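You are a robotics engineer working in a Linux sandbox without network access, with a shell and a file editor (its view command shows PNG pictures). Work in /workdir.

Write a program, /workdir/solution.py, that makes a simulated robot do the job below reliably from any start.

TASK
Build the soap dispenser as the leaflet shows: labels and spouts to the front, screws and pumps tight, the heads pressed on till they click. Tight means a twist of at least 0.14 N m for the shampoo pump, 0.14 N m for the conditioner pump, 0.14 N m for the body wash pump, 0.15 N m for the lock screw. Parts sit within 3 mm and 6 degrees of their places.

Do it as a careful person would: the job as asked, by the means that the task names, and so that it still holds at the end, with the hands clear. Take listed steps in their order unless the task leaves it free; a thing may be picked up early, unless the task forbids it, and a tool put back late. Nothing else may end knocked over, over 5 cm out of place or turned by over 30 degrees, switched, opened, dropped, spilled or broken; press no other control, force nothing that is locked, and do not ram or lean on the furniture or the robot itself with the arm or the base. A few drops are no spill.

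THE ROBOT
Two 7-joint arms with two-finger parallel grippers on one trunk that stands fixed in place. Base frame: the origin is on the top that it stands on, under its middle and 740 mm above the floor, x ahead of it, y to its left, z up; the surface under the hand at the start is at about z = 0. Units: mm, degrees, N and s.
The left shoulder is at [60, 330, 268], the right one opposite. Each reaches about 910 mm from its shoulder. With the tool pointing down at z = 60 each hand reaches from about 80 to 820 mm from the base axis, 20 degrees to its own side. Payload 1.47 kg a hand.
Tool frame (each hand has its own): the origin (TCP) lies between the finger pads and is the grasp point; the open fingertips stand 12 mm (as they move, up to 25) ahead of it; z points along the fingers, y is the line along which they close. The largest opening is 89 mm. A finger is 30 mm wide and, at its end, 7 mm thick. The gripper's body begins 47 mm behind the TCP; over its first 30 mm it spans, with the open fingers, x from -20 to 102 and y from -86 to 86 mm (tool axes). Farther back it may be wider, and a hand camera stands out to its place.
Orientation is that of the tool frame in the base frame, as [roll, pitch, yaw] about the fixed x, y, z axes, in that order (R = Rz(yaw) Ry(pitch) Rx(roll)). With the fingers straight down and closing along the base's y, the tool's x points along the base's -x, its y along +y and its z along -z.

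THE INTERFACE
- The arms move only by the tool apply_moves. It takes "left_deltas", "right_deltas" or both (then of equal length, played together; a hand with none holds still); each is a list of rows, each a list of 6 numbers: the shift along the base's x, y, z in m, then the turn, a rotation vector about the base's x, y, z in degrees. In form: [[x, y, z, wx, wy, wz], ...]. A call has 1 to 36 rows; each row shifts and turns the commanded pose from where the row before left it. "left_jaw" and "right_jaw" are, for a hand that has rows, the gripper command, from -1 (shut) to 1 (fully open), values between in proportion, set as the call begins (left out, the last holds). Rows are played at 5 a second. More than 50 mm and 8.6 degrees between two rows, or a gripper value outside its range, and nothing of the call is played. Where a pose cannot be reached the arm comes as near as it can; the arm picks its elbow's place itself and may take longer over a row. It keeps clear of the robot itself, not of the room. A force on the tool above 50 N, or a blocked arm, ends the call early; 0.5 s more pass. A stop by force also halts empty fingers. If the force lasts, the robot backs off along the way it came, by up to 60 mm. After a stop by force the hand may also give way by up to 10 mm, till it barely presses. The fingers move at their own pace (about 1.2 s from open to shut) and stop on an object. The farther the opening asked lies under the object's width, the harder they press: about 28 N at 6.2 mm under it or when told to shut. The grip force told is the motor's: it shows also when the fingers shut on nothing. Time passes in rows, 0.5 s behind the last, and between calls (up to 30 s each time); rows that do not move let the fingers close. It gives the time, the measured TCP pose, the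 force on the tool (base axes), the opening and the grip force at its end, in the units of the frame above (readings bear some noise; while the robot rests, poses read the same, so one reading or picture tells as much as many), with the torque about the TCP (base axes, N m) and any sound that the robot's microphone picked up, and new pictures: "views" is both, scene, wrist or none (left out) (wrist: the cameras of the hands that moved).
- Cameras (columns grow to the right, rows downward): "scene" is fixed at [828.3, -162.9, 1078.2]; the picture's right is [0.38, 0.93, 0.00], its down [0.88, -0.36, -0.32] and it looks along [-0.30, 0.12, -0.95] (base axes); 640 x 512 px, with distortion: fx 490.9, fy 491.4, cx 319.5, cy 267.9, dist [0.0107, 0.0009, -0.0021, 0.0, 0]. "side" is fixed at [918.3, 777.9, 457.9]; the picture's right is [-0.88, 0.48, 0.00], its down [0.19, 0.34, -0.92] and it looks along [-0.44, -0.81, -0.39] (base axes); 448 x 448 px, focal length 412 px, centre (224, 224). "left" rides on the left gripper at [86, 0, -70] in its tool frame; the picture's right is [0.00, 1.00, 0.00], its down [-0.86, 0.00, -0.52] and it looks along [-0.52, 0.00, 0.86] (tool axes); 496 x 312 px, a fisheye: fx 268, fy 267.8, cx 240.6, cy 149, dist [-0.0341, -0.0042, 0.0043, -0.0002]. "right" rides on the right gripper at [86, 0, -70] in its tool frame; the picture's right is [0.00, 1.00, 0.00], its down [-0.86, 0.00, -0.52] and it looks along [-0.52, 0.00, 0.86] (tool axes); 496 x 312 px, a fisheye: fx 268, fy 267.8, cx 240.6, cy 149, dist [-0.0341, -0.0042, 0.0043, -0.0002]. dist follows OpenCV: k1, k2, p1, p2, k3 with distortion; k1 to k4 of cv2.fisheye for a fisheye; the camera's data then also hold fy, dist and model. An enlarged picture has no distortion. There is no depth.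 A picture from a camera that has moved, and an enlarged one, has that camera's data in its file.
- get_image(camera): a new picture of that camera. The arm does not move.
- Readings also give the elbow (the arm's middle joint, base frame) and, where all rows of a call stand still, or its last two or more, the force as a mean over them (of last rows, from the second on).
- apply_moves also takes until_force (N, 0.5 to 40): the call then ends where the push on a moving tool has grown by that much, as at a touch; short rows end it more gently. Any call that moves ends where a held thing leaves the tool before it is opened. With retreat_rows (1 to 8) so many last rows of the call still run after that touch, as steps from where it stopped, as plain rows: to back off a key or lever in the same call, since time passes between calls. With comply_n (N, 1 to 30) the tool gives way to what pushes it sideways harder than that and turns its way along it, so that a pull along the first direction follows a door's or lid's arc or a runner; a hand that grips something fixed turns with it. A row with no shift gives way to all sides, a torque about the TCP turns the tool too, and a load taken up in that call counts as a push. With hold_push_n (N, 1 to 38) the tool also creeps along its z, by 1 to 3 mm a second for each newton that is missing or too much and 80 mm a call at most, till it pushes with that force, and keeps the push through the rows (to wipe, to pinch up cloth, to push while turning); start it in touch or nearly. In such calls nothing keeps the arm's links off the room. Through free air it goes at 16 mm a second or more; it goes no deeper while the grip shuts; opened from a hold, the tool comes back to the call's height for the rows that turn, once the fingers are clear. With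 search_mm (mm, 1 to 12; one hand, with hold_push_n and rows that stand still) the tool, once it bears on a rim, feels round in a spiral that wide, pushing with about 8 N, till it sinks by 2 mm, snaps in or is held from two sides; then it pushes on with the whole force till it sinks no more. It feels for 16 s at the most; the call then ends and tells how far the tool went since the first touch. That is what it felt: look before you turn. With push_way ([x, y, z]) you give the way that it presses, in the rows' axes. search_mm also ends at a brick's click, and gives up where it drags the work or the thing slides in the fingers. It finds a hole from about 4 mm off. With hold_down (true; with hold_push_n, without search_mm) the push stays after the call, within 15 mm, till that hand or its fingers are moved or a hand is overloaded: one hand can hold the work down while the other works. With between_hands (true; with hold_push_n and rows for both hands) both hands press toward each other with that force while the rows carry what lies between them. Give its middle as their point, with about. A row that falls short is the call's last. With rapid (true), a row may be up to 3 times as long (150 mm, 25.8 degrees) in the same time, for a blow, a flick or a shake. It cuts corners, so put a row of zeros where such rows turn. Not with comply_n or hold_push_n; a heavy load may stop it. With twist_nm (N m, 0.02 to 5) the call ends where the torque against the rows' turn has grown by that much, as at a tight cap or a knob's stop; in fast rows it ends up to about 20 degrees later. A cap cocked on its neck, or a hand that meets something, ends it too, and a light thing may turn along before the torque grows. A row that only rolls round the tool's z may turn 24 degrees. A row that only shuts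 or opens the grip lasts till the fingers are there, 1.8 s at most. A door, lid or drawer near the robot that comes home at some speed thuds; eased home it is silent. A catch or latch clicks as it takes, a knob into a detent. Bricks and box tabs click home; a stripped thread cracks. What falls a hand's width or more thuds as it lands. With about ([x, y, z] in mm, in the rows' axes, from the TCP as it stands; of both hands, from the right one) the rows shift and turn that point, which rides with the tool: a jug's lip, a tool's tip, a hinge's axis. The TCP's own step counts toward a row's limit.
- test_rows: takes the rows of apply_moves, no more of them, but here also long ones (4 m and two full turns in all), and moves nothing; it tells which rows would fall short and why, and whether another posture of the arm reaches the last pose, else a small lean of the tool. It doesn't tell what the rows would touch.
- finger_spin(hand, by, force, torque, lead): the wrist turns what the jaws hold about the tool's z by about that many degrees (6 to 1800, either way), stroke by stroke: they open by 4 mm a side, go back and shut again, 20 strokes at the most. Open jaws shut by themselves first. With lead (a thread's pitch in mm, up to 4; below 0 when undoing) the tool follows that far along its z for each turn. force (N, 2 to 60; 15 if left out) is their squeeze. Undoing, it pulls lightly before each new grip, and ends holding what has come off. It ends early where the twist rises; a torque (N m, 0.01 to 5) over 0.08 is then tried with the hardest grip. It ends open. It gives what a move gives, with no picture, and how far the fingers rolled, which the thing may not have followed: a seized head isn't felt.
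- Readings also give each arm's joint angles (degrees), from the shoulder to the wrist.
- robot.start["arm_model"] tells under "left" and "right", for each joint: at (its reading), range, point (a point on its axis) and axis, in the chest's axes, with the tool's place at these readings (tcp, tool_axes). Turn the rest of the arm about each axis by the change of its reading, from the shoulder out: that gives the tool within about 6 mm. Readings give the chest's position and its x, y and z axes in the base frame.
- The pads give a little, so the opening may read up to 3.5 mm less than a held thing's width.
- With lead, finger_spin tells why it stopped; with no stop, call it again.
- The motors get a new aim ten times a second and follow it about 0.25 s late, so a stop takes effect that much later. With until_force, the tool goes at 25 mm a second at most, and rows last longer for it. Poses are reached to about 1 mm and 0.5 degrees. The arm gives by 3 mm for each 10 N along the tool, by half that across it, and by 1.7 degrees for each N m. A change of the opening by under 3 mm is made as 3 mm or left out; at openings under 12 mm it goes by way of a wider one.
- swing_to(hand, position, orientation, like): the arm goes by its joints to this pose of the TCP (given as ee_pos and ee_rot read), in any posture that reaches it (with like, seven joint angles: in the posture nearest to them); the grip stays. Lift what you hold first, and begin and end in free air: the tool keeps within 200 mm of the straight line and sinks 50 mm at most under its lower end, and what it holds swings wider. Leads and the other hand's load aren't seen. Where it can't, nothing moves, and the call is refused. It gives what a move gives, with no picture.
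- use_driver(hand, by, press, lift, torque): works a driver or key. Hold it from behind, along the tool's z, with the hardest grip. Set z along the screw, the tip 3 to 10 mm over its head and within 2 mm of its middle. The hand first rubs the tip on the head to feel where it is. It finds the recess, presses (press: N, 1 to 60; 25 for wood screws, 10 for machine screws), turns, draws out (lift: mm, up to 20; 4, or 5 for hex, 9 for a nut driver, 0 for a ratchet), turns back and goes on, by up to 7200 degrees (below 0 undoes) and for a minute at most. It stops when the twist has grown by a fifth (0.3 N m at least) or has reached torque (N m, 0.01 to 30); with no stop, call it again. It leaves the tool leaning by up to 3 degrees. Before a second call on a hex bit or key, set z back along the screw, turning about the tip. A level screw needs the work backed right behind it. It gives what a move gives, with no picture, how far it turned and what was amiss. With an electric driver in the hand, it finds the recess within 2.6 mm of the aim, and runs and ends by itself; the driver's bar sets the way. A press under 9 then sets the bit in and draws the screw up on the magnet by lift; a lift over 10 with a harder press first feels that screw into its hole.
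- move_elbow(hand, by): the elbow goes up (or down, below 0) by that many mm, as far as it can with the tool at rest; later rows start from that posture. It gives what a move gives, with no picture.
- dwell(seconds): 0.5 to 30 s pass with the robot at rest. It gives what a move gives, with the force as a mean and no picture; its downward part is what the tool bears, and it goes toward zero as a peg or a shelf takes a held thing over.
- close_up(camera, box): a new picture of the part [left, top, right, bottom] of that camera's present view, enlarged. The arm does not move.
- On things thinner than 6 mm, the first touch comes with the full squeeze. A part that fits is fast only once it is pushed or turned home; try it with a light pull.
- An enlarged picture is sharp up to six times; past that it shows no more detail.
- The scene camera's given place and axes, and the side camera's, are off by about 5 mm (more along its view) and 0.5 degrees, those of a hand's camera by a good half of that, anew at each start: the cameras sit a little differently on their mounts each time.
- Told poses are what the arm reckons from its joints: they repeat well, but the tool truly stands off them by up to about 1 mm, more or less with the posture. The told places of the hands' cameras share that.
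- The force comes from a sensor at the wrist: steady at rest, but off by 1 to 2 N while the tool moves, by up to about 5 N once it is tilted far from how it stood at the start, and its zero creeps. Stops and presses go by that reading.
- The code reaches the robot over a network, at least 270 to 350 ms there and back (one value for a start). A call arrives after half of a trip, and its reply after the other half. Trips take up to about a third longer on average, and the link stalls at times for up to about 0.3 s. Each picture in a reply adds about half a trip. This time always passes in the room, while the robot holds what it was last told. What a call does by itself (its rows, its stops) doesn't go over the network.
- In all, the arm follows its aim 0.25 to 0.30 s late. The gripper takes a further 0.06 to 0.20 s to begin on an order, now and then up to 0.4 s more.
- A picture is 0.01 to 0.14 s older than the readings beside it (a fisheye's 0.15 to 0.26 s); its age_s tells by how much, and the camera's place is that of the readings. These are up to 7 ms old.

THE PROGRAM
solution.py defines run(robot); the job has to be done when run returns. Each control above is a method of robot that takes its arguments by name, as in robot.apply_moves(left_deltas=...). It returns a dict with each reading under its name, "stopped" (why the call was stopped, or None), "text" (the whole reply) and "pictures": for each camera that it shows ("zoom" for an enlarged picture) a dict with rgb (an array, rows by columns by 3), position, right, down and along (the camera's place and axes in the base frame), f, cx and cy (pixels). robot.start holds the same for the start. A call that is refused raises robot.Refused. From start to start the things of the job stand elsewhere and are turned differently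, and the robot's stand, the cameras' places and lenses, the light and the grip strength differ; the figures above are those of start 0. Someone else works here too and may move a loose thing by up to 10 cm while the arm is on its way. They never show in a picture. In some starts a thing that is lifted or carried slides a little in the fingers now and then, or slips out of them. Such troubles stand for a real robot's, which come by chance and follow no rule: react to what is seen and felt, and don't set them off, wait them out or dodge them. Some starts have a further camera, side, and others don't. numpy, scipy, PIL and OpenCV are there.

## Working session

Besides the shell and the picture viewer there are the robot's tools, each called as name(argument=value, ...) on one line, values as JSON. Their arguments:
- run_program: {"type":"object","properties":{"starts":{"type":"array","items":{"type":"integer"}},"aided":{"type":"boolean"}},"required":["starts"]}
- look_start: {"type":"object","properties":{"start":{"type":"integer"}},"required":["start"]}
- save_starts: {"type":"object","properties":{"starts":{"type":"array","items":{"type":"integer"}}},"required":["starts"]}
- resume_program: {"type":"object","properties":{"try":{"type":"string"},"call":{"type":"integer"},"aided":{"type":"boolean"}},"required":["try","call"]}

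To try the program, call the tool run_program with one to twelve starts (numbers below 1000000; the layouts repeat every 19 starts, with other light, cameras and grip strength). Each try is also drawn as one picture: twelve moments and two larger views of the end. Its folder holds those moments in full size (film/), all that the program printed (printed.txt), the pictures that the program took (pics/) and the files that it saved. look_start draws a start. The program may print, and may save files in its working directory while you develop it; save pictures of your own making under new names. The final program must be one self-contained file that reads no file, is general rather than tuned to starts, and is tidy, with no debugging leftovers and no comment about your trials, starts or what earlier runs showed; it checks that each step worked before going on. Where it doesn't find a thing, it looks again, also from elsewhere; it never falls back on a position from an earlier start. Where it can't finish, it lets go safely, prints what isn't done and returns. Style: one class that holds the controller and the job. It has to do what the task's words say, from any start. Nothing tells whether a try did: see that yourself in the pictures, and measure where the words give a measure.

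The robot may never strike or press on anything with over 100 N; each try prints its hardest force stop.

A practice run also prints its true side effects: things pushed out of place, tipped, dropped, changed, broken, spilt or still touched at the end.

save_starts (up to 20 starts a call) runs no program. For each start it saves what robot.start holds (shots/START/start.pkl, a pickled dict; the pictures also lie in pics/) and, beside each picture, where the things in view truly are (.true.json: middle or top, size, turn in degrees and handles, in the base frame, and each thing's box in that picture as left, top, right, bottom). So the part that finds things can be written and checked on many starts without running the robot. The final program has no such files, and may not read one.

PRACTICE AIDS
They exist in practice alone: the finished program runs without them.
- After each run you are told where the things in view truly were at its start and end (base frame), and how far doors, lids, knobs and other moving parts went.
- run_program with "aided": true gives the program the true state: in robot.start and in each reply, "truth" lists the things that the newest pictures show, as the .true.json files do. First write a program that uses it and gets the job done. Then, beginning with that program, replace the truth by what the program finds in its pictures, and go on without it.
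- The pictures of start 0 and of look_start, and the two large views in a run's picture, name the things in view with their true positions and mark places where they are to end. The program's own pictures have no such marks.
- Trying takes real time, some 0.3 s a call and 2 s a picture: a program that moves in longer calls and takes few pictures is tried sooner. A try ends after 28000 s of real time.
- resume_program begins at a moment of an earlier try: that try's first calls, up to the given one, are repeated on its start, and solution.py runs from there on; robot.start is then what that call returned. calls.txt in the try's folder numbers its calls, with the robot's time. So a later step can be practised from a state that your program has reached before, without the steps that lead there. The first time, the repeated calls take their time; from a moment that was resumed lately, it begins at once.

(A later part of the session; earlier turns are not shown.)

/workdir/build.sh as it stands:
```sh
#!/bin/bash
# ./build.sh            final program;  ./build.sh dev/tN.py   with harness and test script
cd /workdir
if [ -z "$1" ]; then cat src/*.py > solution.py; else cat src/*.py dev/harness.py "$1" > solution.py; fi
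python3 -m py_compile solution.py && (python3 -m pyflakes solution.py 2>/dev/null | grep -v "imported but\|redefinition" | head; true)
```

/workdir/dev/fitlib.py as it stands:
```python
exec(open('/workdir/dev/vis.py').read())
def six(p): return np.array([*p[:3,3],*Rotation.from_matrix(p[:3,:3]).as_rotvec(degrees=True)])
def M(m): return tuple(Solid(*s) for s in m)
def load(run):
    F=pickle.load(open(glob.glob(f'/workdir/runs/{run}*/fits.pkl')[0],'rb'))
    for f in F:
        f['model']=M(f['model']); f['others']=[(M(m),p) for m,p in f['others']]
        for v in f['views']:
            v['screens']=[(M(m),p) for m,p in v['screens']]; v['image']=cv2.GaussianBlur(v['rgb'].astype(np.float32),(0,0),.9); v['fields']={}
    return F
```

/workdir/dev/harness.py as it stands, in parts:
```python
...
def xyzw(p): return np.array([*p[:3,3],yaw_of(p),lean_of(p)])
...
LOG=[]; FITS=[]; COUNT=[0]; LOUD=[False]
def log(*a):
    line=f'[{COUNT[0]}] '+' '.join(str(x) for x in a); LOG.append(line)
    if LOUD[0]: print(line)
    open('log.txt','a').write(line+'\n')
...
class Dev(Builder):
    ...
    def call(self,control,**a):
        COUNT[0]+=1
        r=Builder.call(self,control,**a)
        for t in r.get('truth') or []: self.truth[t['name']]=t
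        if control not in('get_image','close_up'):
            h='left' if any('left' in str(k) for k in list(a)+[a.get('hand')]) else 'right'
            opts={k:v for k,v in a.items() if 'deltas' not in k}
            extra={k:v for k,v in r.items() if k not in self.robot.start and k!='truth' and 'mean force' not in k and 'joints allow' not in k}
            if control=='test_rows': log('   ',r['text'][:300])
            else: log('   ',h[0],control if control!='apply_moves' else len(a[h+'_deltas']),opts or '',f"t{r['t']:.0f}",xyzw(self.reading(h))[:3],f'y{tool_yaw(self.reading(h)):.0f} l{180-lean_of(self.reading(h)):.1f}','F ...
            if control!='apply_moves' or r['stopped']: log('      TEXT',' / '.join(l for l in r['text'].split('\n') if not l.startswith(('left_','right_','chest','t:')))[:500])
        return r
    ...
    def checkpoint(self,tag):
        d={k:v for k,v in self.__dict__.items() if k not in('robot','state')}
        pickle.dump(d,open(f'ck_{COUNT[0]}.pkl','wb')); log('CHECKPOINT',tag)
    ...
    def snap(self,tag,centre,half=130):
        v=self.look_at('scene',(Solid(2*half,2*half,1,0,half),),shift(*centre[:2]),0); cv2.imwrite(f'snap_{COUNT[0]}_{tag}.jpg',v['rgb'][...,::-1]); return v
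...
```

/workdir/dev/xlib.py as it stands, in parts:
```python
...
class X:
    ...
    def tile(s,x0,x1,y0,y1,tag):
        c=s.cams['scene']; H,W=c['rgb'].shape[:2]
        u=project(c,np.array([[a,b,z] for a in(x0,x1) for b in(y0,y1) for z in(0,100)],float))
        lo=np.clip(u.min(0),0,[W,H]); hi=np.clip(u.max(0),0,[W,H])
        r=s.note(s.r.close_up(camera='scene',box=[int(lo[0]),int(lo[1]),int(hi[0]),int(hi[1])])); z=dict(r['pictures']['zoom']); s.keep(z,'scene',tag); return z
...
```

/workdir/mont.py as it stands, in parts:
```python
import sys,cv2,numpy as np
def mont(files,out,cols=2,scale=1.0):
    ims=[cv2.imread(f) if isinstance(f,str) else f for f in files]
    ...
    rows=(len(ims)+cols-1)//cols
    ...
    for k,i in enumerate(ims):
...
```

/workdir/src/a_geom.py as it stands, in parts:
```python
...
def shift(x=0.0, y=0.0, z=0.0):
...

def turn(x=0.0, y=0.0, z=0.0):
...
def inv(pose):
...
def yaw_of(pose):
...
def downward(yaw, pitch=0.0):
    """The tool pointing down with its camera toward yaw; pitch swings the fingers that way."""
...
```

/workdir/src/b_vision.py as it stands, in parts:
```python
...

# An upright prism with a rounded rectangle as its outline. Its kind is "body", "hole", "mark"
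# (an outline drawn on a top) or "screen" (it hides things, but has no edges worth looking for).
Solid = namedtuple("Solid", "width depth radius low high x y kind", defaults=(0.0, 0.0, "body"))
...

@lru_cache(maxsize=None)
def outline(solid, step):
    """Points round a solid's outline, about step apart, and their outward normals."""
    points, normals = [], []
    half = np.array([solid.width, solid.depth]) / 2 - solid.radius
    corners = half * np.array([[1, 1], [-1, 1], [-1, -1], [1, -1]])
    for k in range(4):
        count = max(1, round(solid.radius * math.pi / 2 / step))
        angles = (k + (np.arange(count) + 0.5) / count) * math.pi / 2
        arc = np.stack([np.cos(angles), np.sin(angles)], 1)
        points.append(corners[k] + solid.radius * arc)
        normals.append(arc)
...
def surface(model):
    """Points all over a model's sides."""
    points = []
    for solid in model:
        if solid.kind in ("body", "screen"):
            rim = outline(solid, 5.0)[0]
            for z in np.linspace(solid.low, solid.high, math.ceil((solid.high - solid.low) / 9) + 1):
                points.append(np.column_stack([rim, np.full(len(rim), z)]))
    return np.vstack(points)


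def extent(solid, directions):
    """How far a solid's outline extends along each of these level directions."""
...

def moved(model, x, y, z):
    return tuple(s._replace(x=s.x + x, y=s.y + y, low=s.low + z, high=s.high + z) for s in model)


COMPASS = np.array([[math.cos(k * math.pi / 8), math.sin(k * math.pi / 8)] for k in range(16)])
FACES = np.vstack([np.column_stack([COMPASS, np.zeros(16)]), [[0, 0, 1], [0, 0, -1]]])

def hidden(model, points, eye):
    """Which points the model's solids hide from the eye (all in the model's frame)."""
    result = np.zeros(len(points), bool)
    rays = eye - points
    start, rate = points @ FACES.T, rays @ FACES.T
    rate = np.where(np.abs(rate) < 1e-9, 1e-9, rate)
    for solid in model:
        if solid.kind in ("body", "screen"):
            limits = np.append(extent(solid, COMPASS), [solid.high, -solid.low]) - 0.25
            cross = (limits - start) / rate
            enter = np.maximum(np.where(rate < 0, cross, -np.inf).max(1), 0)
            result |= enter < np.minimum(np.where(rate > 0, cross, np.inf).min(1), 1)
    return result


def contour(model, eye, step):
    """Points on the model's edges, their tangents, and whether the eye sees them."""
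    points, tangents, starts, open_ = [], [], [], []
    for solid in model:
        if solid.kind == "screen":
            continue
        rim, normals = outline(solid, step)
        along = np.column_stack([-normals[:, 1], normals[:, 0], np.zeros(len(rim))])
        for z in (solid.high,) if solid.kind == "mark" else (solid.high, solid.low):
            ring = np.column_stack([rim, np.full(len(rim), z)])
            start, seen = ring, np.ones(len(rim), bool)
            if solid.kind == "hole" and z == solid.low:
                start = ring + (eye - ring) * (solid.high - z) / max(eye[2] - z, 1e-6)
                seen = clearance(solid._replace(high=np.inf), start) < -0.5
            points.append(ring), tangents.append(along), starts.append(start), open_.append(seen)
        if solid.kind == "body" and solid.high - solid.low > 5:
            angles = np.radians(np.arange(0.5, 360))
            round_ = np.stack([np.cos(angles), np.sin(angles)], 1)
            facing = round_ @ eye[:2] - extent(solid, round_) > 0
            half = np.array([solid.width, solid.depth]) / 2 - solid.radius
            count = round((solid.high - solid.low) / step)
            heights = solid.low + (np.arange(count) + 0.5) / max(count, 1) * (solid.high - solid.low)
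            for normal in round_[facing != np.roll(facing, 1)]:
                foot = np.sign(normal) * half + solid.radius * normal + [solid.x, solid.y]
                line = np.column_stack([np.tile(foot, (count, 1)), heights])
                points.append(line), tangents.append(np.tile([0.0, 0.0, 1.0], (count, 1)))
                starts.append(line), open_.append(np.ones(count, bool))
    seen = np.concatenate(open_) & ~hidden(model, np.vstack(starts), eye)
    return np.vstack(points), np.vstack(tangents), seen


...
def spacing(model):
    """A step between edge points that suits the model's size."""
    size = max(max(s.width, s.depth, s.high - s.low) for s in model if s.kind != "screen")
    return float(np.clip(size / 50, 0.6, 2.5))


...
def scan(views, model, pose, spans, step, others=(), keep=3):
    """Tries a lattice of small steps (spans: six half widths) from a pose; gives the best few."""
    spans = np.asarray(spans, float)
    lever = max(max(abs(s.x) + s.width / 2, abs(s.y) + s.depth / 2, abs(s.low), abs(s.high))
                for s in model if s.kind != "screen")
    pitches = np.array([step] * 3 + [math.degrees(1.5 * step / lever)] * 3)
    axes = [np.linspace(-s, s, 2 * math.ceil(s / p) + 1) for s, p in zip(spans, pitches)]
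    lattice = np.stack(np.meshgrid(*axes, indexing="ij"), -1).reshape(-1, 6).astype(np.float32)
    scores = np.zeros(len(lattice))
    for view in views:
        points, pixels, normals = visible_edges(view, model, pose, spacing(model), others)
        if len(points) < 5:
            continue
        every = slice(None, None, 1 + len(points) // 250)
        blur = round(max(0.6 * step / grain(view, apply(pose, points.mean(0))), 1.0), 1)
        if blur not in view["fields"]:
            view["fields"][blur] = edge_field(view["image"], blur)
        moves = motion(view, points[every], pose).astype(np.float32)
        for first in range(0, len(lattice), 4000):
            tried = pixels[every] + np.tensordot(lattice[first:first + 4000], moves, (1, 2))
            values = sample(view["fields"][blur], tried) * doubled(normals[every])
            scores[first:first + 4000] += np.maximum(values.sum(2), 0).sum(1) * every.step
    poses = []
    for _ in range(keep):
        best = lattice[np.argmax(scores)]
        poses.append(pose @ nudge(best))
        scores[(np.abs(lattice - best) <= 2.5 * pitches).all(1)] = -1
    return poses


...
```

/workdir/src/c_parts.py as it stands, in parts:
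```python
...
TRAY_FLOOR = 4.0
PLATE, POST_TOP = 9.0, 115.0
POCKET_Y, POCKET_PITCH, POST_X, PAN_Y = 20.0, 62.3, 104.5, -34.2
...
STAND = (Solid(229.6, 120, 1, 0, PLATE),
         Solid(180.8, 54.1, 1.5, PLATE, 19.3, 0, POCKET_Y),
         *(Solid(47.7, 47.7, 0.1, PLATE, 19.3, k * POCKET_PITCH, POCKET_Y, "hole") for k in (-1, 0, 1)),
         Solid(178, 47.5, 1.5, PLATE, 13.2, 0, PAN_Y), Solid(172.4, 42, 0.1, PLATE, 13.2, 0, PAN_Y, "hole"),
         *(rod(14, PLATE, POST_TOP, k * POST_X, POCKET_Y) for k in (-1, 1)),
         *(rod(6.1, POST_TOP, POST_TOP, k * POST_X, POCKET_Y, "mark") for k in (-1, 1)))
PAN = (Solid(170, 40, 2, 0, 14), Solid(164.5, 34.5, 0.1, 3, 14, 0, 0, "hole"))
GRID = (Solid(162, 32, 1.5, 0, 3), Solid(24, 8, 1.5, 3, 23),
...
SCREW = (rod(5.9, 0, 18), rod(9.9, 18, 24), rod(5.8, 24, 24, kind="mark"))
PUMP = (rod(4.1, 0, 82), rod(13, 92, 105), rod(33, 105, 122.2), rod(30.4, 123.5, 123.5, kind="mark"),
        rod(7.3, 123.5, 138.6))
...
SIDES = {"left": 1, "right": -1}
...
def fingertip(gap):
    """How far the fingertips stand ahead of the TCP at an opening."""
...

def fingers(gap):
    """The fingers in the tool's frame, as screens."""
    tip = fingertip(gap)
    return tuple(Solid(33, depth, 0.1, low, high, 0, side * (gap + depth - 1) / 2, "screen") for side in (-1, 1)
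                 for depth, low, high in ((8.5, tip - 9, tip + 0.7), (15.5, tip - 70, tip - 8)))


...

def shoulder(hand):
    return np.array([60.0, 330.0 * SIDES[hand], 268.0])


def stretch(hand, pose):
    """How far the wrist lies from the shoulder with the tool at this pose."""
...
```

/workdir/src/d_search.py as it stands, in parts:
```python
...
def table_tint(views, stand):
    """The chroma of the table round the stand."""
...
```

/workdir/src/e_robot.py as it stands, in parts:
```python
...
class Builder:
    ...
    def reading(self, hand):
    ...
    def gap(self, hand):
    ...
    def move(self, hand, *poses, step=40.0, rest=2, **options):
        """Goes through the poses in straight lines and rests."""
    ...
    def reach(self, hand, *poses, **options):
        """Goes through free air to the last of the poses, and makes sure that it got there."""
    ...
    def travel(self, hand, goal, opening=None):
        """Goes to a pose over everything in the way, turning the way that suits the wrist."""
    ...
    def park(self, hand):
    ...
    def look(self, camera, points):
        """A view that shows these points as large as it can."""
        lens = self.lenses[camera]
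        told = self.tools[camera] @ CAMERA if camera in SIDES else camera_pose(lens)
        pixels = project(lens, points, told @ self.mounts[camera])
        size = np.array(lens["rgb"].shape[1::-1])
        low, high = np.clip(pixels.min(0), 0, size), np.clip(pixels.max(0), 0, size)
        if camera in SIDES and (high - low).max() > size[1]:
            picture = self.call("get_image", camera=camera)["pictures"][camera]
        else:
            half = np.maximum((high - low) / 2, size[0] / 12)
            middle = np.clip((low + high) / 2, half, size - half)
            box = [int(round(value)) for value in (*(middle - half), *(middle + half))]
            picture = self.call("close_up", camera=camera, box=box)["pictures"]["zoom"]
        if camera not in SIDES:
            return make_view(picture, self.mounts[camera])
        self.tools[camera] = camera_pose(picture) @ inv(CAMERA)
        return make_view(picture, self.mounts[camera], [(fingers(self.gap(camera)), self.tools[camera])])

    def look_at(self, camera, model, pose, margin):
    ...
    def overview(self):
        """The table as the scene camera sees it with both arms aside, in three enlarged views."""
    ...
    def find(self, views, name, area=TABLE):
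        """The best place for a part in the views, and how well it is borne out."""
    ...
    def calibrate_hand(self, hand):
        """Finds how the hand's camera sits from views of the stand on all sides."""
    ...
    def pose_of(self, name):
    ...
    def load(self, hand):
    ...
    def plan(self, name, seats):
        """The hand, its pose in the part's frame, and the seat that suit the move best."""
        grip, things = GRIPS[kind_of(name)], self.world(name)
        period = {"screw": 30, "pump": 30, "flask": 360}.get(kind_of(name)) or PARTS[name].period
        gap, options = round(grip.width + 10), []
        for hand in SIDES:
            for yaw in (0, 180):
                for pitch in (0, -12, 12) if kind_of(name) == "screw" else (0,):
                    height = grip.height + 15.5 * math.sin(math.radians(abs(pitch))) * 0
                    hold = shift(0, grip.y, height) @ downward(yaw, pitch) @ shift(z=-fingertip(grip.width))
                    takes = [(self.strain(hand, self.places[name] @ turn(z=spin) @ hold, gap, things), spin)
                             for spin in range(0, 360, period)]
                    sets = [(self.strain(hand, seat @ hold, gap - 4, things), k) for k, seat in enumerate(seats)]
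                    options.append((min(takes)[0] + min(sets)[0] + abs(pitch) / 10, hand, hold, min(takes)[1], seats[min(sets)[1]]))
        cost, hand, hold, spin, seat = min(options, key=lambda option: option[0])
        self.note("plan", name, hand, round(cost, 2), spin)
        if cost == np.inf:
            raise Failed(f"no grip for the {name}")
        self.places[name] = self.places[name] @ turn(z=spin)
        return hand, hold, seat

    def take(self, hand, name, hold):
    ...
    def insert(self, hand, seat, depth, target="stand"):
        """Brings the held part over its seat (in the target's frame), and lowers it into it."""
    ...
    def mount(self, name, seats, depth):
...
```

```bash
cd /workdir; cut -c1-190 runs/009_start0/log.txt | grep -v "^\[[0-9]\]\|^\[1[0-9]\] .* gap" | head -150
```

```text
[13]   fit0 STAND [497.94  12.76   0.   102.67   0.  ] d [-2.55  2.91  0.    0.    0.    0.11] score 0.45 1.9s
[13]   fit1 STAND [498.42   9.43   2.5  102.75   0.  ] d [-3.36  0.26  2.5   0.    0.    0.08] score 0.75 0.5s
[13]   fit2 STAND [498.05  12.88   2.83 102.84   0.  ] d [ 0.09 -0.14  2.83  0.    0.    0.17] score 0.87 0.5s
[13]   fit3 STAND [495.72  12.92   2.79 102.84   0.  ] d [0.64 2.13 2.79 0.   0.   0.17] score 0.78 0.5s
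[13]   fit4 STAND [495.03   9.81   3.62 102.69   0.  ] d [-2.24  3.48  3.62  0.    0.    0.02] score 0.80 0.4s
[13]   fit5 STAND [496.58  10.48  -0.05 102.88   0.  ] d [-0.18  0.22 -0.05  0.    0.    0.02] score 0.75 0.4s
[13]   fit6 STAND [496.67  10.69   0.12 102.84   0.  ] d [ 0.01  0.08  0.12  0.    0.   -0.03] score 0.87 0.4s
[13]   fit7 STAND [496.82  11.11  -0.25 102.86   0.  ] d [ 0.38 -0.16 -0.25  0.    0.   -0.01] score 0.79 0.4s
[13]   fit8 STAND [496.81  10.59  -0.   102.89   0.  ] d [-0.13 -0.03 -0.    0.    0.    0.03] score 0.85 0.3s
[13] mount [ 1.92  0.39  1.68  0.63  0.   -0.03] stand [496.73  10.68   0.   102.87   0.  ] [0.74, 0.87, 0.78, 0.85]
[21]     r 14  t70 [496.1  10.7 189.7] y153 l0.0 F [ 0.1 -0.5 -0.3] T [0.07 0.01 0.01] gap 88.9 0.0 j7 -102.9  
[22]   fit9 STAND [497.32  10.48   0.   102.7    0.  ] d [-0.32 -0.53  0.    0.    0.   -0.18] score 0.45 1.7s
[22]   fit10 STAND [497.05   9.63   3.42 102.54   0.  ] d [-0.77  0.45  3.42  0.    0.   -0.16] score 0.86 0.4s
[22]   fit11 STAND [498.27   9.39   2.73 102.5    0.  ] d [-1.28 -0.68  2.73  0.    0.   -0.2 ] score 0.77 0.3s
[22]   fit12 STAND [499.02  10.27   3.   102.46   0.  ] d [-0.58 -1.61  3.    0.    0.   -0.24] score 0.79 0.4s
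[22]   fit13 STAND [498.02  11.36   3.27 102.46   0.  ] d [ 0.7  -0.87  3.27  0.    0.   -0.23] score 0.72 0.5s
[22]   fit14 STAND [497.92  10.23   0.19 102.52   0.  ] d [-0.04  0.02  0.19  0.    0.    0.02] score 0.86 0.4s
[22]   fit15 STAND [497.93  10.37  -0.49 102.48   0.  ] d [ 0.09 -0.03 -0.49  0.    0.   -0.02] score 0.77 0.4s
[22]   fit16 STAND [497.98  10.05  -0.29 102.46   0.  ] d [-0.23 -0.   -0.29  0.    0.   -0.04] score 0.79 0.3s
[22]   fit17 STAND [497.76  10.36   0.3  102.45   0.  ] d [ 0.12  0.14  0.3   0.    0.   -0.05] score 0.75 0.3s
[22] mount [-0.92 -1.1   2.97  0.05 -0.01  0.  ] stand [497.92  10.27   0.   102.5    0.  ] [0.86, 0.78, 0.78, 0.72]
[23]     r 28  t83 [ 329.7 -539.   329.1] y-38 l0.4 F [ 0.2 -0.2 -0.2] T [0.03 0.03 0.01] gap 88.9 0.0 j7 -5.7  
[23] stand [497.92  10.27   0.   102.5    0.  ]
[23] yoke [ 494.68 -349.09   14.     83.01    0.  ]
[23] grid [553.64 267.51   4.    92.85   0.  ]
[23] pan [ 569.39 -358.51    4.     82.96    0.  ]
[23] key [601.57 401.23   4.    92.6    0.  ]
[23] block [605.3  330.92   4.    92.71   0.  ]
[23] orange flask [ 409.8  -252.67    4.     83.32    0.  ]
[23] green flask [ 389.04 -422.52    4.     82.63    0.  ]
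[23] blue flask [ 399.28 -337.7     4.     81.73    0.  ]
[23] orange pump [391.4  300.25  11.     0.     0.  ]
[23] green pump [388.71 356.87  11.     0.     0.  ]
[23] blue pump [394.28 243.8   11.     0.     0.  ]
[23] orange head [475.04 351.94   4.    94.51   0.  ]
[23] green head [471.36 218.43   4.     2.3    0.  ]
[23] blue head [468.47 278.9    4.     2.07   0.  ]
[23] CHECKPOINT survey
[23] plan pan right 1.34 0
[24]     r 19 {'right_jaw': -0.6224719101123595} t108 [ 588.3 -360.1   79.7] y83 l0.1 F [ 0.3  0.  -0.1] T [0.   0.04 0.01] gap 16.7 0.1 j7 -74.0  
[25]   fit18 PAN [ 567.34 -356.98    4.     82.86    0.  ] d [ 1.27  2.22  0.    0.    0.   -0.1 ] score 0.87 0.3s
[26]     r 2  t110 [ 585.  -358.7   58.4] y83 l0.1 F [ 0.3 -0.3 -0.2] T [0.03 0.04 0.  ] gap 16.7 0.1 j7 -73.2  
[27]     r 7 {'until_force': 6} t112 [ 585.1 -359.    36. ] y83 l0.1 F [ 0.3 -0.2  0.1] T [0.03 0.05 0.01] gap 16.7 0.1 j7 -72.1  
[28]     r 3 {'right_jaw': -1.0} t114 [ 585.1 -359.    36.1] y83 l0.1 F [ 0.2 -0.2  0.1] T [0.   0.03 0.01] gap 2.9 24.6 j7 -72.1  
[29]     r 6  t116 [ 585.2 -358.6   55.7] y83 l0.1 F [ 0.2 -0.3 -0.6] T [0.04 0.03 0.  ] gap 2.9 24.7 j7 -73.2  
[30]     r 18  t120 [548.6  21.4  70.1] y102 l0.3 F [ 0.3 -0.2 -0.4] T [0.03 0.04 0.  ] gap 2.9 24.3 j7 -49.8  
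[31]   fit19 ? [548.91  21.6   47.2  102.5    0.83] d [ 0.24  0.48 -1.44  0.69 -0.12  0.17] score 0.80 0.6s
[32]   fit20 STAND [497.06  10.03  -0.29 102.55   0.  ] d [-0.05  0.89 -0.29  0.    0.    0.05] score 0.75 0.8s
[33]     r 4  t124 [547.9  21.9  48.9] y103 l0.5 F [ 0.2 -0.1 -0.4] T [0.02 0.03 0.01] gap 2.9 25.5 j7 -48.6  
[34]     r 8 {'until_force': 4.0} t127 [548.6  22.1  42. ] y103 l0.5 F [ 0.2 -0.4  0.2] T [0.1  0.03 0.01] gap 2.9 24.2 j7 -48.5 stopped in row 8 (right hand): the force on the tool changed 
[34]       TEXT right joints allow a turn about the tool's z of: [270.0, -140.0] / stopped in row 8 (right hand): the force on the tool changed by as much as was asked; the commanded pose no
[34] short pan 0.3
[35]     r 3 {'right_jaw': -0.7123595505617977} t128 [548.6  22.1  42. ] y103 l0.5 F [ 0.2 -0.2  0. ] T [0.04 0.03 0.01] gap 12.8 0.1 j7 -48.5  
[36]     r 5  t130 [548.7  22.3  86.9] y103 l0.4 F [ 0.1 -0.2 -0.3] T [0.03 0.02 0.01] gap 12.8 0.0 j7 -50.1  
[37]   fit21 PAN [530.55  18.29   8.44 102.7    0.19] d [ 0.04 -0.46 -0.63  0.    0.    0.03] score 0.89 0.4s
[37] CHECKPOINT pan
[37] plan grid left 1.27 180
[38]     r 23  t137 [ 328.6 -539.7  329.6] y-38 l0.2 F [ 0.1  0.  -0.1] T [-0.01  0.01  0.01] gap 12.8 0.1 j7 -2.8  
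[39]     l 20 {'left_jaw': -0.5056179775280899} t143 [553.3 267.5  83.9] y-87 l0.5 F [ 0.1 -0.1 -0.1] T [0.02 0.   0.01] gap 21.6 0.0 j7 -33.6  
[40]   fit22 GRID [552.15 265.59   4.   -87.03   0.  ] d [ 1.84 -1.58  0.    0.    0.    0.12] score 0.92 0.4s
[41]     l 2  t145 [552.  265.5  60.9] y-87 l0.0 F [0.1 0.2 0. ] T [-0.04  0.01  0.02] gap 21.6 0.0 j7 -33.2  
[42]     l 7 {'until_force': 6} t147 [552.3 266.3  38.8] y-87 l0.0 F [0.3 0.1 0. ] T [-0.02  0.03  0.02] gap 21.6 0.0 j7 -33.1  
[43]     l 3 {'left_jaw': -1.0} t149 [552.4 266.3  38.8] y-87 l0.0 F [0.3 0.2 0. ] T [-0.05  0.02  0.02] gap 7.9 28.0 j7 -33.1  
[44]     l 6  t152 [552.5 266.   58.7] y-87 l0.0 F [ 0.   0.1 -1.3] T [-0.02  0.    0.01] gap 7.9 27.9 j7 -33.2  
[45]     l 11  t155 [530.8  18.3  82.3] y-78 l0.2 F [ 0.1 -0.1 -1.2] T [0.02 0.   0.  ] gap 7.9 28.2 j7 -3.4  
[46]   fit23 ? [530.46  17.73  60.69 -77.22   0.67] d [ 0.48 -0.19  0.91 -0.55  0.04  0.25] score 0.93 1.3s
[47]   fit24 STAND [496.1   10.61   0.48 102.58   0.  ] d [0.78 0.82 0.76 0.   0.   0.03] score 0.85 0.8s
[48]     l 4  t159 [529.3  18.3  61. ] y-78 l0.5 F [-0.1  0.2 -1.2] T [-0.03 -0.02  0.01] gap 7.9 28.2 j7 -2.6  
[49]     l 13 {'until_force': 4.0} t163 [529.4  18.5  48.3] y-78 l0.5 F [0.1 0.4 0.3] T [-0.06  0.01  0.  ] gap 7.9 27.4 j7 -2.5 stopped in row 12 (left hand): the force on the tool changed 
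[49]       TEXT left joints allow a turn about the tool's z of: [170.0, -180.0] / stopped in row 12 (left hand): the force on the tool changed by as much as was asked; the commanded pose now
[49] short grid 2.4
[50]     l 3 {'left_jaw': -0.5955056179775281} t164 [529.3  18.4  48.3] y-78 l0.5 F [0.2 0.3 0. ] T [-0.04  0.01  0.  ] gap 18.5 0.0 j7 -2.5  
[51]     l 5  t166 [529.   18.6  93. ] y-78 l0.5 F [0.1 0.2 0. ] T [-0.03  0.    0.01] gap 18.5 0.0 j7 -3.2  
[52]   fit25 GRID [529.56  17.64  13.64 -77.93   0.06] d [ 0.4  -0.02 -1.26  0.   -0.   -0.67] score 0.82 0.4s
[52] CHECKPOINT grid
[52] plan orange flask left 0.04 0
[53]     l 13 {'left_jaw': 0.348314606741573} t170 [ 475.8 -101.8  153.8] y-86 l0.4 F [0.3 0.2 0.2] T [-0.03  0.04  0.01] gap 60.5 0.0 j7 -5.2  {'left hand out of reach, approached as far as
[54]     l 6 {'left_jaw': 0.348314606741573} t171 [ 477.1 -101.7  153.4] y-86 l0.5 F [ 0.2 -0.1  0. ] T [0.02 0.02 0.01] gap 60.5 0.0 j7 -5.6  {'left hand out of reach, approached as far as 
[54] Traceback (most recent call last):
  File "solution.py", line 975, in run
    try: f(robot)
         ~^^^^^^^
  File "solution.py", line 989, in run
    b.mount(n,[shift((k-1)*POCKET_PITCH,POCKET_Y,PLATE)],10.3); b.checkpoint(n)
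    ~~~~~~~^^^^^^^^^^^^^^^^^^^^^^^^^^^^^^^^^^^^^^^^^^^^^^^^^^^
  File "solution.py", line 911, in mount
    self.take(hand, name, hold)
    ~~~~~~~~~^^^^^^^^^^^^^^^^^^
  File "solution.py", line 868, in take
    self.travel(hand, shift(z=45) @ self.places[name] @ hold, width + 14)
    ~~~~~~~~~~~^^^^^^^^^^^^^^^^^^^^^^^^^^^^^^^^^^^^^^^^^^^^^^^^^^^^^^^^^^
  File "solution.py", line 695, in travel
    self.reach(hand, *poses, goal, step=48, opening=opening)
    ~~~~~~~~~~^^^^^^^^^^^^^^^^^^^^^^^^^^^^^^^^^^^^^^^^^^^^^^
  File "solution.py", line 673, in reach
    raise Failed(f"the {hand} hand does not reach {poses[-1][:3, 3].round()}")
<run_path>.Failed: the left hand does not reach [ 410. -253.  145.]
```

```bash
cd /workdir; grep "^\[53\]\|^\[34\] *TEXT" runs/009_start0/log.txt | cut -c130-900; ls -la --time-style=full-iso runs/009_start0/*.jpg runs/009_start0/*.pkl | awk '{print $7,$9}' | cut -c1-8,19- | sed -n '1p;10p;18,40p'; uptime
```

```text
e tool changed by as much as was asked; the commanded pose now lies on the row's line, as far along as the tool got
5 0.0 j7 -5.2  {'left hand out of reach, approached as far as the arm can': 'row 6 (row 6: joint 1 at its end (1 is at the shoulder); short by 17.0 mm and 1.0 degrees)'}
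00:25:00 runs/009_start0/ck_23.pkl
00:22:55 runs/009_start0/fit006.jpg
00:24:13 runs/009_start0/fit014.jpg
00:24:14 runs/009_start0/fit015.jpg
00:24:14 runs/009_start0/fit016.jpg
00:24:15 runs/009_start0/fit017.jpg
00:25:47 runs/009_start0/fit018.jpg
00:26:23 runs/009_start0/fit019.jpg
00:26:29 runs/009_start0/fit020.jpg
00:26:56 runs/009_start0/fit021.jpg
00:27:24 runs/009_start0/fit022.jpg
00:28:09 runs/009_start0/fit023.jpg
00:28:15 runs/009_start0/fit024.jpg
00:28:45 runs/009_start0/fit025.jpg
00:28:55 runs/009_start0/fits.pkl
 00:30:47 up  1:20,  0 users,  load average: 0.05, 0.06, 0.08
```

```bash
cd /workdir; python3 mont.py pics/a.jpg 4 0.8 runs/009_start0/fit0{18,19,20,21,22,23,24,25}.jpg
```

```text
(no output)
```

View /workdir/pics/a.jpg

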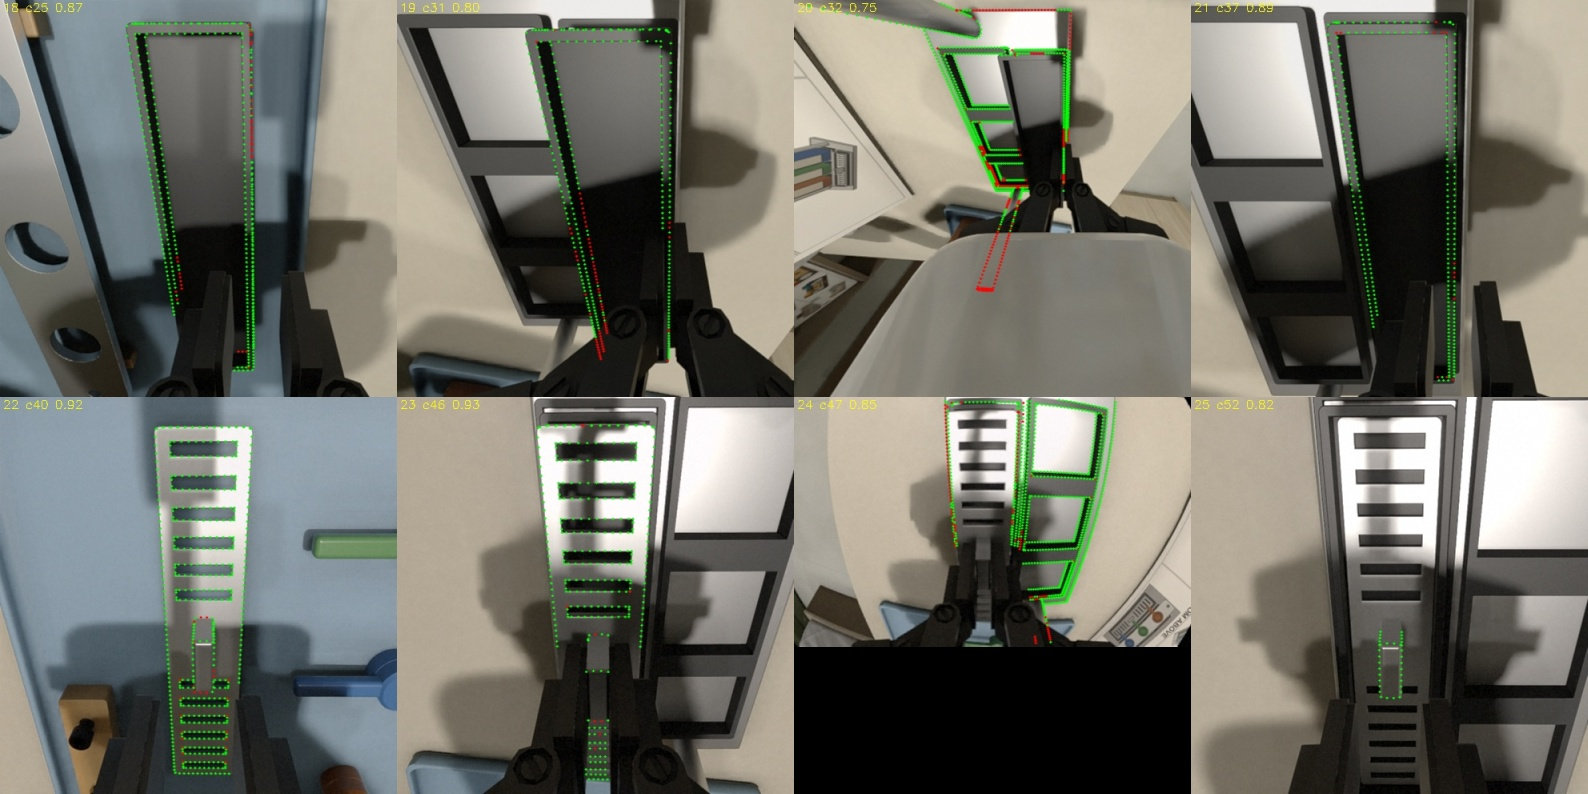

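```bash
cd /workdir; python3 - <<'E'
s=open('dev/harness.py').read()
s=s.replace("line=f'[{COUNT[0]}] '","line=f'[{COUNT[0]} {time.time()-T0:.0f}] '").replace("LOG=[];","T0=time.time(); LOG=[];")
s=s.replace("'j7',r[h+'_joint angles'][6]","'J',[round(j) for j in r[h+'_joint angles']]")
s=s.replace("log('   ',r['text'][:300])","log('   ',r['text'][:600].replace('\\n',' / '))")
s=s.replace("if control!='apply_moves' or r['stopped']: log(","if control not in('apply_moves','test_rows') or (r['stopped'] and 'as much as was asked' not in r['stopped']): log(")
s=s.replace("r['stopped'] or '',extra","(r['stopped'] or '')[:18],extra")
s=s.replace("('left_','right_','chest','t:')","('left_','right_','chest','t:','left joints','right joints')")
open('dev/harness.py','w').write(s)
E
cat > dev/t2.py <<'E'
@guarded
def run(robot):
    b=Dev(robot)
    def test(h,goal,tag):
        s=b.tools[h]; w=Rotation.from_matrix(goal[:3,:3]@s[:3,:3].T).as_rotvec(degrees=True)
        log(tag); r=b.call('test_rows',**{h+'_deltas':[[*((goal[:3,3]-s[:3,3])/1000).tolist(),*w.tolist()]]}); return r
    for h,sg in SIDES.items():
        if h=='right': b.park('left')
        b.travel(h,shift(480,150*sg,230)@downward(-25*sg))
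        for x,y,z in [(480,-90,160),(480,-130,160),(400,-100,160),(400,-160,160),(560,-140,160),(590,-150,40),(580,-140,170),(565,-157,170),(565,-157,280),(600,-180,150),(450,-250,160)]:
            g=shift(x,y*sg,z)@downward(-45*sg); r=test(h,g,f'{h} {x} {y*sg} {z} stretch {stretch(h,g):.0f}')
        log({k:v for k,v in r.items() if k!='truth'}.keys())
        b.travel(h,shift(480,-80*sg,200)@downward(-45*sg))
        b.move(h,shift(480,-160*sg,200)@downward(-45*sg))
        b.move(h,shift(480,-80*sg,200)@downward(-45*sg))
        b.call('move_elbow',hand=h,by=80); b.tools[h]=b.reading(h)
        b.move(h,shift(480,-160*sg,200)@downward(-45*sg))
        if h=='left': b.call('get_image',camera=h); log('pic'); b.call('close_up',camera=h,box=[200,100,300,200]); log('zoom')
E
./build.sh dev/t2.py
```

```text
(no output)
```

run_program(starts=[0], aided=true)

```text
start 0: the program ran to its end; ended at 13 s after 14 calls; force stops 0; side effects: none; picture: runs/010_start0/film.png
truly, at the start (base frame, mm): dispenser stand middle [496.0, 10.0, 58.0], turned 102.0 degrees; shampoo flask middle [408.0, -251.0, 67.0], turned 83.0 degrees; body wash flask middle [397.0, -335.0, 67.0], turned 83.0 degrees; conditioner flask middle [386.0, -419.0, 67.0], turned 83.0 degrees; drip grid middle [553.0, 265.0, 16.0], turned 93.0 degrees; bottle yoke middle [491.0, -347.0, 17.0], turned 83.0 degrees; drip pan middle [566.0, -357.0, 11.0], turned 83.0 degrees; shampoo pump middle [392.0, 298.0, 81.0], turned 93.0 degrees; body wash pump middle [395.0, 242.0, 81.0], turned 93.0 degrees; conditioner pump middle [390.0, 354.0, 81.0], turned 93.0 degrees; shampoo pump head middle [474.0, 366.0, 13.0], turned -175.0 degrees; conditioner pump head middle [488.0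, 217.0, 13.0], turned 93.0 degrees; lock screw middle [603.0, 349.0, 16.0], turned 93.0 degrees; body wash pump head middle [486.0, 277.0, 13.0], turned 93.0 degrees; lock screw middle [605.0, 305.0, 16.0], turned 93.0 degrees; pump tray middle [497.0, 302.0, 58.0], turned 93.0 degrees
truly, at the end (base frame, mm): dispenser stand middle [496.0, 10.0, 58.0], turned 102.0 degrees; shampoo flask middle [408.0, -251.0, 67.0], turned 83.0 degrees; body wash flask middle [397.0, -335.0, 67.0], turned 83.0 degrees; conditioner flask middle [386.0, -419.0, 67.0], turned 83.0 degrees; drip grid middle [553.0, 265.0, 16.0], turned 93.0 degrees; bottle yoke middle [491.0, -347.0, 17.0], turned 83.0 degrees; drip pan middle [566.0, -357.0, 11.0], turned 83.0 degrees; shampoo pump middle [392.0, 298.0, 81.0], turned 93.0 degrees; body wash pump middle [395.0, 242.0, 81.0], turned 93.0 degrees; conditioner pump middle [390.0, 354.0, 81.0], turned 93.0 degrees; shampoo pump head middle [474.0, 366.0, 13.0], turned -175.0 degrees; conditioner pump head middle [488.0, 217.0, 13.0], turned 93.0 degrees; lock screw middle [603.0, 349.0, 16.0], turned 93.0 degrees; body wash pump head middle [486.0, 277.0, 13.0], turned 93.0 degrees; lock screw middle [605.0, 305.0, 16.0], turned 93.0 degrees; soap dispenser leaflet middle [203.0, 31.0, 133.0], turned 92.0 degrees
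Traceback (most recent call last):
  File "solution.py", line 975, in run
    try: f(robot)
         ~^^^^^^^
  File "solution.py", line 991, in run
    b.travel(h,shift(480,-80*sg,200)@downward(-45*sg))
    ~~~~~~~~^^^^^^^^^^^^^^^^^^^^^^^^^^^^^^^^^^^^^^^^^^
  File "solution.py", line 695, in travel
    self.reach(hand, *poses, goal, step=48, opening=opening)
    ~~~~~~~~~~^^^^^^^^^^^^^^^^^^^^^^^^^^^^^^^^^^^^^^^^^^^^^^
  File "solution.py", line 673, in reach
    raise Failed(f"the {hand} hand does not reach {poses[-1][:3, 3].round()}")
<run_path>.Failed: the left hand does not reach [480. -80. 200.]
```

```bash
cd /workdir; cut -c1-420 runs/010_start0/log.txt
```

```text
[1 13]     l 23  t5 [480.9 150.1 230.4] y-25 l0.3 F [-0.1  0.2  0.2] T [-0.03 -0.03  0.  ] gap 88.9 0.1 J [61, -3, -38, 119, -2, 63, 0]  
[1 13] left 480 -90 160 stretch 536
[2 15]     left hand would fall short: row 1 (row 1: the arm would meet the other arm; short by 25.0 mm and 2.0 degrees; no clear posture reaches the last pose from here; it does with the tool turned by [-15.0, 0.0, 0.0] degrees about the base axes)
[2 15] left 480 -130 160 stretch 564
[3 16]     left hand would fall short: row 1 (row 1: the arm would meet the other arm; short by 68.0 mm and 4.0 degrees; no clear posture reaches the last pose from here; it does with the tool turned by [-11.0, 11.0, 0.0] degrees about the base axes)
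[3 16] left 400 -100 160 stretch 492
[4 18]     left hand would fall short: row 1 (row 1: the arm would meet the other arm; short by 71.0 mm and 5.0 degrees; no clear posture reaches the last pose from here; it does with the tool turned by [0.0, -15.0, 0.0] degrees about the base axes)
[4 18] left 400 -160 160 stretch 539
[5 19]     left hand would fall short: row 1 (row 1: the arm would meet the other arm; short by 135.0 mm and 8.0 degrees; no clear posture reaches the last pose from here; it does with the tool turned by [0.0, -30.0, 0.0] degrees about the base axes)
[5 19] left 560 -140 160 stretch 626
[6 21]     every row is in reach
[6 21] left 590 -150 40 stretch 639
[7 21]     every row is in reach
[7 21] left 580 -140 170 stretch 642
[8 23]     every row is in reach
[8 23] left 565 -157 170 stretch 643
[9 24]     every row is in reach
[9 24] left 565 -157 280 stretch 677
[10 25]     left hand would fall short: row 1 (row 1: the arm is stretched; short by 34.0 mm and 2.0 degrees; no clear posture reaches the last pose from here; it does with the tool turned by [-21.0, -21.0, 0.0] degrees about the base axes)
[10 25] left 600 -180 150 stretch 679
[11 27]     left hand would fall short: row 1 (row 1: the arm is stretched; short by 35.0 mm and 2.0 degrees; no clear posture reaches the last pose from here; it does with the tool turned by [-21.0, -21.0, 0.0] degrees about the base axes)
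[11 27] left 450 -250 160 stretch 638
[12 28]     left hand would fall short: row 1 (row 1: the arm would meet the other arm; short by 206.0 mm and 10.0 degrees; no clear posture reaches the last pose from here)
[12 28] dict_keys(['stopped', 'text', 'left hand would fall short', 'pictures'])
[13 37]     l 10  t12 [482.9 -78.  199.4] y-45 l1.4 F [ 2.   4.6 -0.1] T [-0.65  0.26 -0.08] gap 88.9 0.0 J [46, 23, -3, 91, 3, 65, -3]  
[14 40]     l 3  t13 [482.9 -77.9 199.4] y-45 l1.4 F [ 2.   4.7 -0.2] T [-0.65  0.27 -0.08] gap 88.9 0.1 J [46, 23, -3, 91, 3, 65, -3]  {'left hand out of reach, approached as far as the arm can': 'row 1 (row 1: the arm would meet the other arm; short by 4.0 mm and 1.0 degrees)'}
[14 40] Traceback (most recent call last):
  File "solution.py", line 975, in run
    try: f(robot)
         ~^^^^^^^
  File "solution.py", line 991, in run
    b.travel(h,shift(480,-80*sg,200)@downward(-45*sg))
    ~~~~~~~~^^^^^^^^^^^^^^^^^^^^^^^^^^^^^^^^^^^^^^^^^^
  File "solution.py", line 695, in travel
    self.reach(hand, *poses, goal, step=48, opening=opening)
    ~~~~~~~~~~^^^^^^^^^^^^^^^^^^^^^^^^^^^^^^^^^^^^^^^^^^^^^^
  File "solution.py", line 673, in reach
    raise Failed(f"the {hand} hand does not reach {poses[-1][:3, 3].round()}")
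<run_path>.Failed: the left hand does not reach [480. -80. 200.]
```

```bash
cd /workdir
python3 - <<'E'
s=open('src/b_vision.py').read()
a=s.index('def hidden('); b=s.index('def contour(')
s=s[:a]+'''def hidden(model, points, eye):
    """Which points the model's solids hide from the eye (all in the model's frame)."""
    start, rate = points @ FACES.T, (eye - points) @ FACES.T
    rate = np.where(np.abs(rate) < 1e-9, 1e-9, rate)

    def passage(solid, growth):
        cross = (np.append(extent(solid, COMPASS), [solid.high, -solid.low]) + growth - start) / rate
        return np.where(rate < 0, cross, 0).max(1, initial=0), np.where(rate > 0, cross, 1).min(1, initial=1)

    holes = [passage(solid, 0.25) for solid in model if solid.kind == "hole"]
    result = np.zeros(len(points), bool)
    for solid in model:
        if solid.kind == "body":
            enter, leave = passage(solid, -0.35)
            result |= np.all([enter < leave, *((first > enter) | (last < leave) for first, last in holes)], 0)
    return result


'''+s[b:]
a=s.index('    points, tangents, starts, open_ = '); b=s.index('        if solid.kind == "body" and solid.high')
s=s[:a]+'''    points, tangents = [], []
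    for solid in model:
        rim, normals = outline(solid, step)
        for z in {solid.high, solid.low}:
            points.append(np.column_stack([rim, np.full(len(rim), z)]))
            tangents.append(np.column_stack([-normals[:, 1], normals[:, 0], np.zeros(len(rim))]))
'''+s[b:]
s=s.replace('''                line = np.column_stack([np.tile(foot, (count, 1)), heights])
                points.append(line), tangents.append(np.tile([0.0, 0.0, 1.0], (count, 1)))
                starts.append(line), open_.append(np.ones(count, bool))
    seen = np.concatenate(open_) & ~hidden(model, np.vstack(starts), eye)
    return np.vstack(points), np.vstack(tangents), seen
''','''                points.append(np.column_stack([np.tile(foot, (count, 1)), heights]))
                tangents.append(np.tile([0.0, 0.0, 1.0], (count, 1)))
    points = np.vstack(points)
    return points, np.vstack(tangents), ~hidden(model, points, eye)
''')
s=s.replace('''Its kind is "body", "hole", "mark"
# (an outline drawn on a top) or "screen" (it hides things, but has no edges worth looking for).''','''Its kind is "body", "hole" or
# "mark" (an outline on a top).''')
s=s.replace('solid.kind in ("body", "screen")','solid.kind == "body"').replace(' for s in model if s.kind != "screen")',' for s in model)').replace('''abs(s.low), abs(s.high))
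                for s in model if s.kind != "screen")''','''abs(s.low), abs(s.high))
                for s in model)''')
s=s.replace('''def moved(''','''def grown(model, by):
    return tuple(s._replace(width=s.width + 2 * by, depth=s.depth + 2 * by, low=s.low - by, high=s.high + by)
                 for s in model)


def moved(''')
open('src/b_vision.py','w').write(s)
s=open('src/c_parts.py').read()
a=s.index('def fingers(gap)'); b=s.index('def shoulder(')
s=s[:a]+'''@lru_cache(maxsize=None)
def gripper(gap):
    """The hand in the tool's frame: fingers, links, body, the box on its back and, last, the camera."""
    tip = fingertip(gap)
    fingers = (Solid(width, depth, 0.1, tip - back, tip - front, 0, side * (gap + depth) / 2) for side in (-1, 1)
               for width, depth, front, back in ((31, 7, 0, 9), (31, 13.5, 9, 45), (26, 30, 45, 58), (18, 46, 58, 85)))
    return (*fingers, Solid(52, 104, 12, -80, -47), Solid(76, 104, 12, -150, -80), Solid(24, 40, 0.1, -118, -80, -45),
            Solid(50, 12, 0.1, -130, -88, 60), Solid(34, 28, 0.1, -98, -66, 95))


'''+s[b:]
s=s.replace('PLATE, POST_TOP = 9.0, 115.0','PLATE, POST_TOP, PAN_FLOOR = 10.0, 115.0, 4.0').replace('PLATE, 19.3,','PLATE, 20.2,').replace('PLATE, 13.2,','PLATE, 14.1,').replace('Solid(164.5, 34.5, 0.1, 3, 14','Solid(164.5, 34.5, 0.1, PAN_FLOOR, 14')
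open('src/c_parts.py','w').write(s)
s=open('src/e_robot.py').read()
s=s.replace('[(fingers(self.gap(camera)), self.tools[camera])]','[(grown(gripper(round(self.gap(camera)))[:-2], 1.2), self.tools[camera])]')
s=s.replace('solid.kind in ("body", "screen")','solid.kind == "body"')
s=s.replace('''            for yaw in (0, 180):
                for pitch''','''            if SIDES[hand] * self.places[name][1, 3] < -100:
                continue
            for yaw in (0, 180):
                for pitch''')
open('src/e_robot.py','w').write(s)
E
grep -n screen\" src/*.py; cat > dev/t3.py <<'E'
def quick(b,hands,names):
    views=b.overview(); rough,_=b.find(views,'stand'); b.places['stand'],b.tint=rough,table_tint(views,rough)
    for h in hands: b.calibrate_hand(h); b.park(h)
    told=views[0]['told']; b.mounts['scene']=inv(told)@b.places['stand']@inv(rough)@told
    for v in views: v['pose']=v['told']@b.mounts['scene']
    for n in names: b.places[n],_=b.find(views,n); log(n,xyzw(b.places[n]))
def elbow(b,h): b.call('move_elbow',hand=h,by=100); b.tools[h]=b.reading(h)
def spin(b,h,**k): b.call('finger_spin',hand=h,**k); b.tools[h]=b.reading(h)
def postures(b,fix):
    b.park('right')
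    h='left'
    for x,y,z,yaw in [(330,540,330,38),(500,10,200,-150),(500,10,200,80),(330,540,330,38),(553,265,200,-90),(500,10,200,-60),(390,300,300,0),(500,-40,280,-30),(390,240,300,0),(500,60,280,-30),(470,280,200,0),(500,0,220,110),(470,220,200,0),(500,0,220,-170),(330,540,330,38)]:
        try: b.travel(h,shift(x,y,z)@downward(yaw))
        except Failed as e: log(e)
        if fix and abs(b.state[h+'_joint angles'][2])>15: elbow(b,h)
@guarded
def run(robot):
    b=Dev(robot); sx=[t for t in robot.start['truth'] if 'stand' in t['name']][0]['centre'][0]
    if sx==496: return postures(b,False)
    if sx==492: return postures(b,True)
    h='left'
    if sx==460:
        quick(b,['left'],['key','block','grid'])
        B=b.places['block']; b.places['a screw']=min([B@shift(k*22) for k in(-1,1)],key=lambda p:p[1,3])
        b.places['key']=b.places['key']; b.checkpoint('survey'); elbow(b,h)
        S=b.places['stand']; seat=max([shift(k*POST_X,POCKET_Y,POST_TOP) for k in(-1,1)],key=lambda p:(S@p)[1,3])
        hand,hold,st=b.plan('a screw',[S@seat@turn(z=a) for a in range(0,360,30)])
        b.take(h,'a screw',hold); b.insert(h,inv(S)@st,2); b.checkpoint('screw on post')
        b.snap('in',(S@seat)[:3,3],70)
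        b.move(h,shift(z=-4)@b.tools[h],step=1,until_force=5)
        spin(b,h,by=360,lead=1.0,force=15); b.checkpoint('spun'); b.look_at(h,SCREW,S@seat,15)
        for i in range(3): spin(b,h,by=1440,lead=1.0,force=15,torque=.18); b.look_at(h,SCREW,S@seat@shift(z=-8),15); log(b.truth.get('lock screw'))
    else:
        quick(b,['left','right'],['orange flask','orange pump','green pump','blue pump','orange head','key'])
        n='orange flask'; b.places[n]=b.places[n]@turn(z=90*round((90-yaw_of(b.places[n]))/90)); elbow(b,'right'); elbow(b,h)
        b.mount(n,[shift(-POCKET_PITCH,POCKET_Y,PLATE)],10.3); b.park('right'); b.checkpoint('flask')
        F=b.pose_of(n); seats=[shift(z=126-105)@turn(z=a) for a in range(0,360,30)]
        hand,hold,st=b.plan('orange pump',[F@s for s in seats])
        b.take(h,'orange pump',hold); b.reach(h,shift(z=115)@b.tools[h]); elbow(b,h); b.insert(h,inv(F)@st,105,n); b.checkpoint('pump over')
        b.move(h,shift(z=-16)@b.tools[h],step=1.5,until_force=5); b.checkpoint('pump on')
        spin(b,h,by=360,lead=3.0,force=15,torque=.18); b.look_at(h,PUMP,F@shift(z=12),5); log(b.truth.get('shampoo pump'))
        spin(b,h,by=720,lead=3.0,force=15,torque=.18); b.look_at(h,PUMP,F@shift(z=12),5); log(b.truth.get('shampoo pump')); b.checkpoint('pump tight')
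E
./build.sh dev/t3.py
```

```text
(no output)
```

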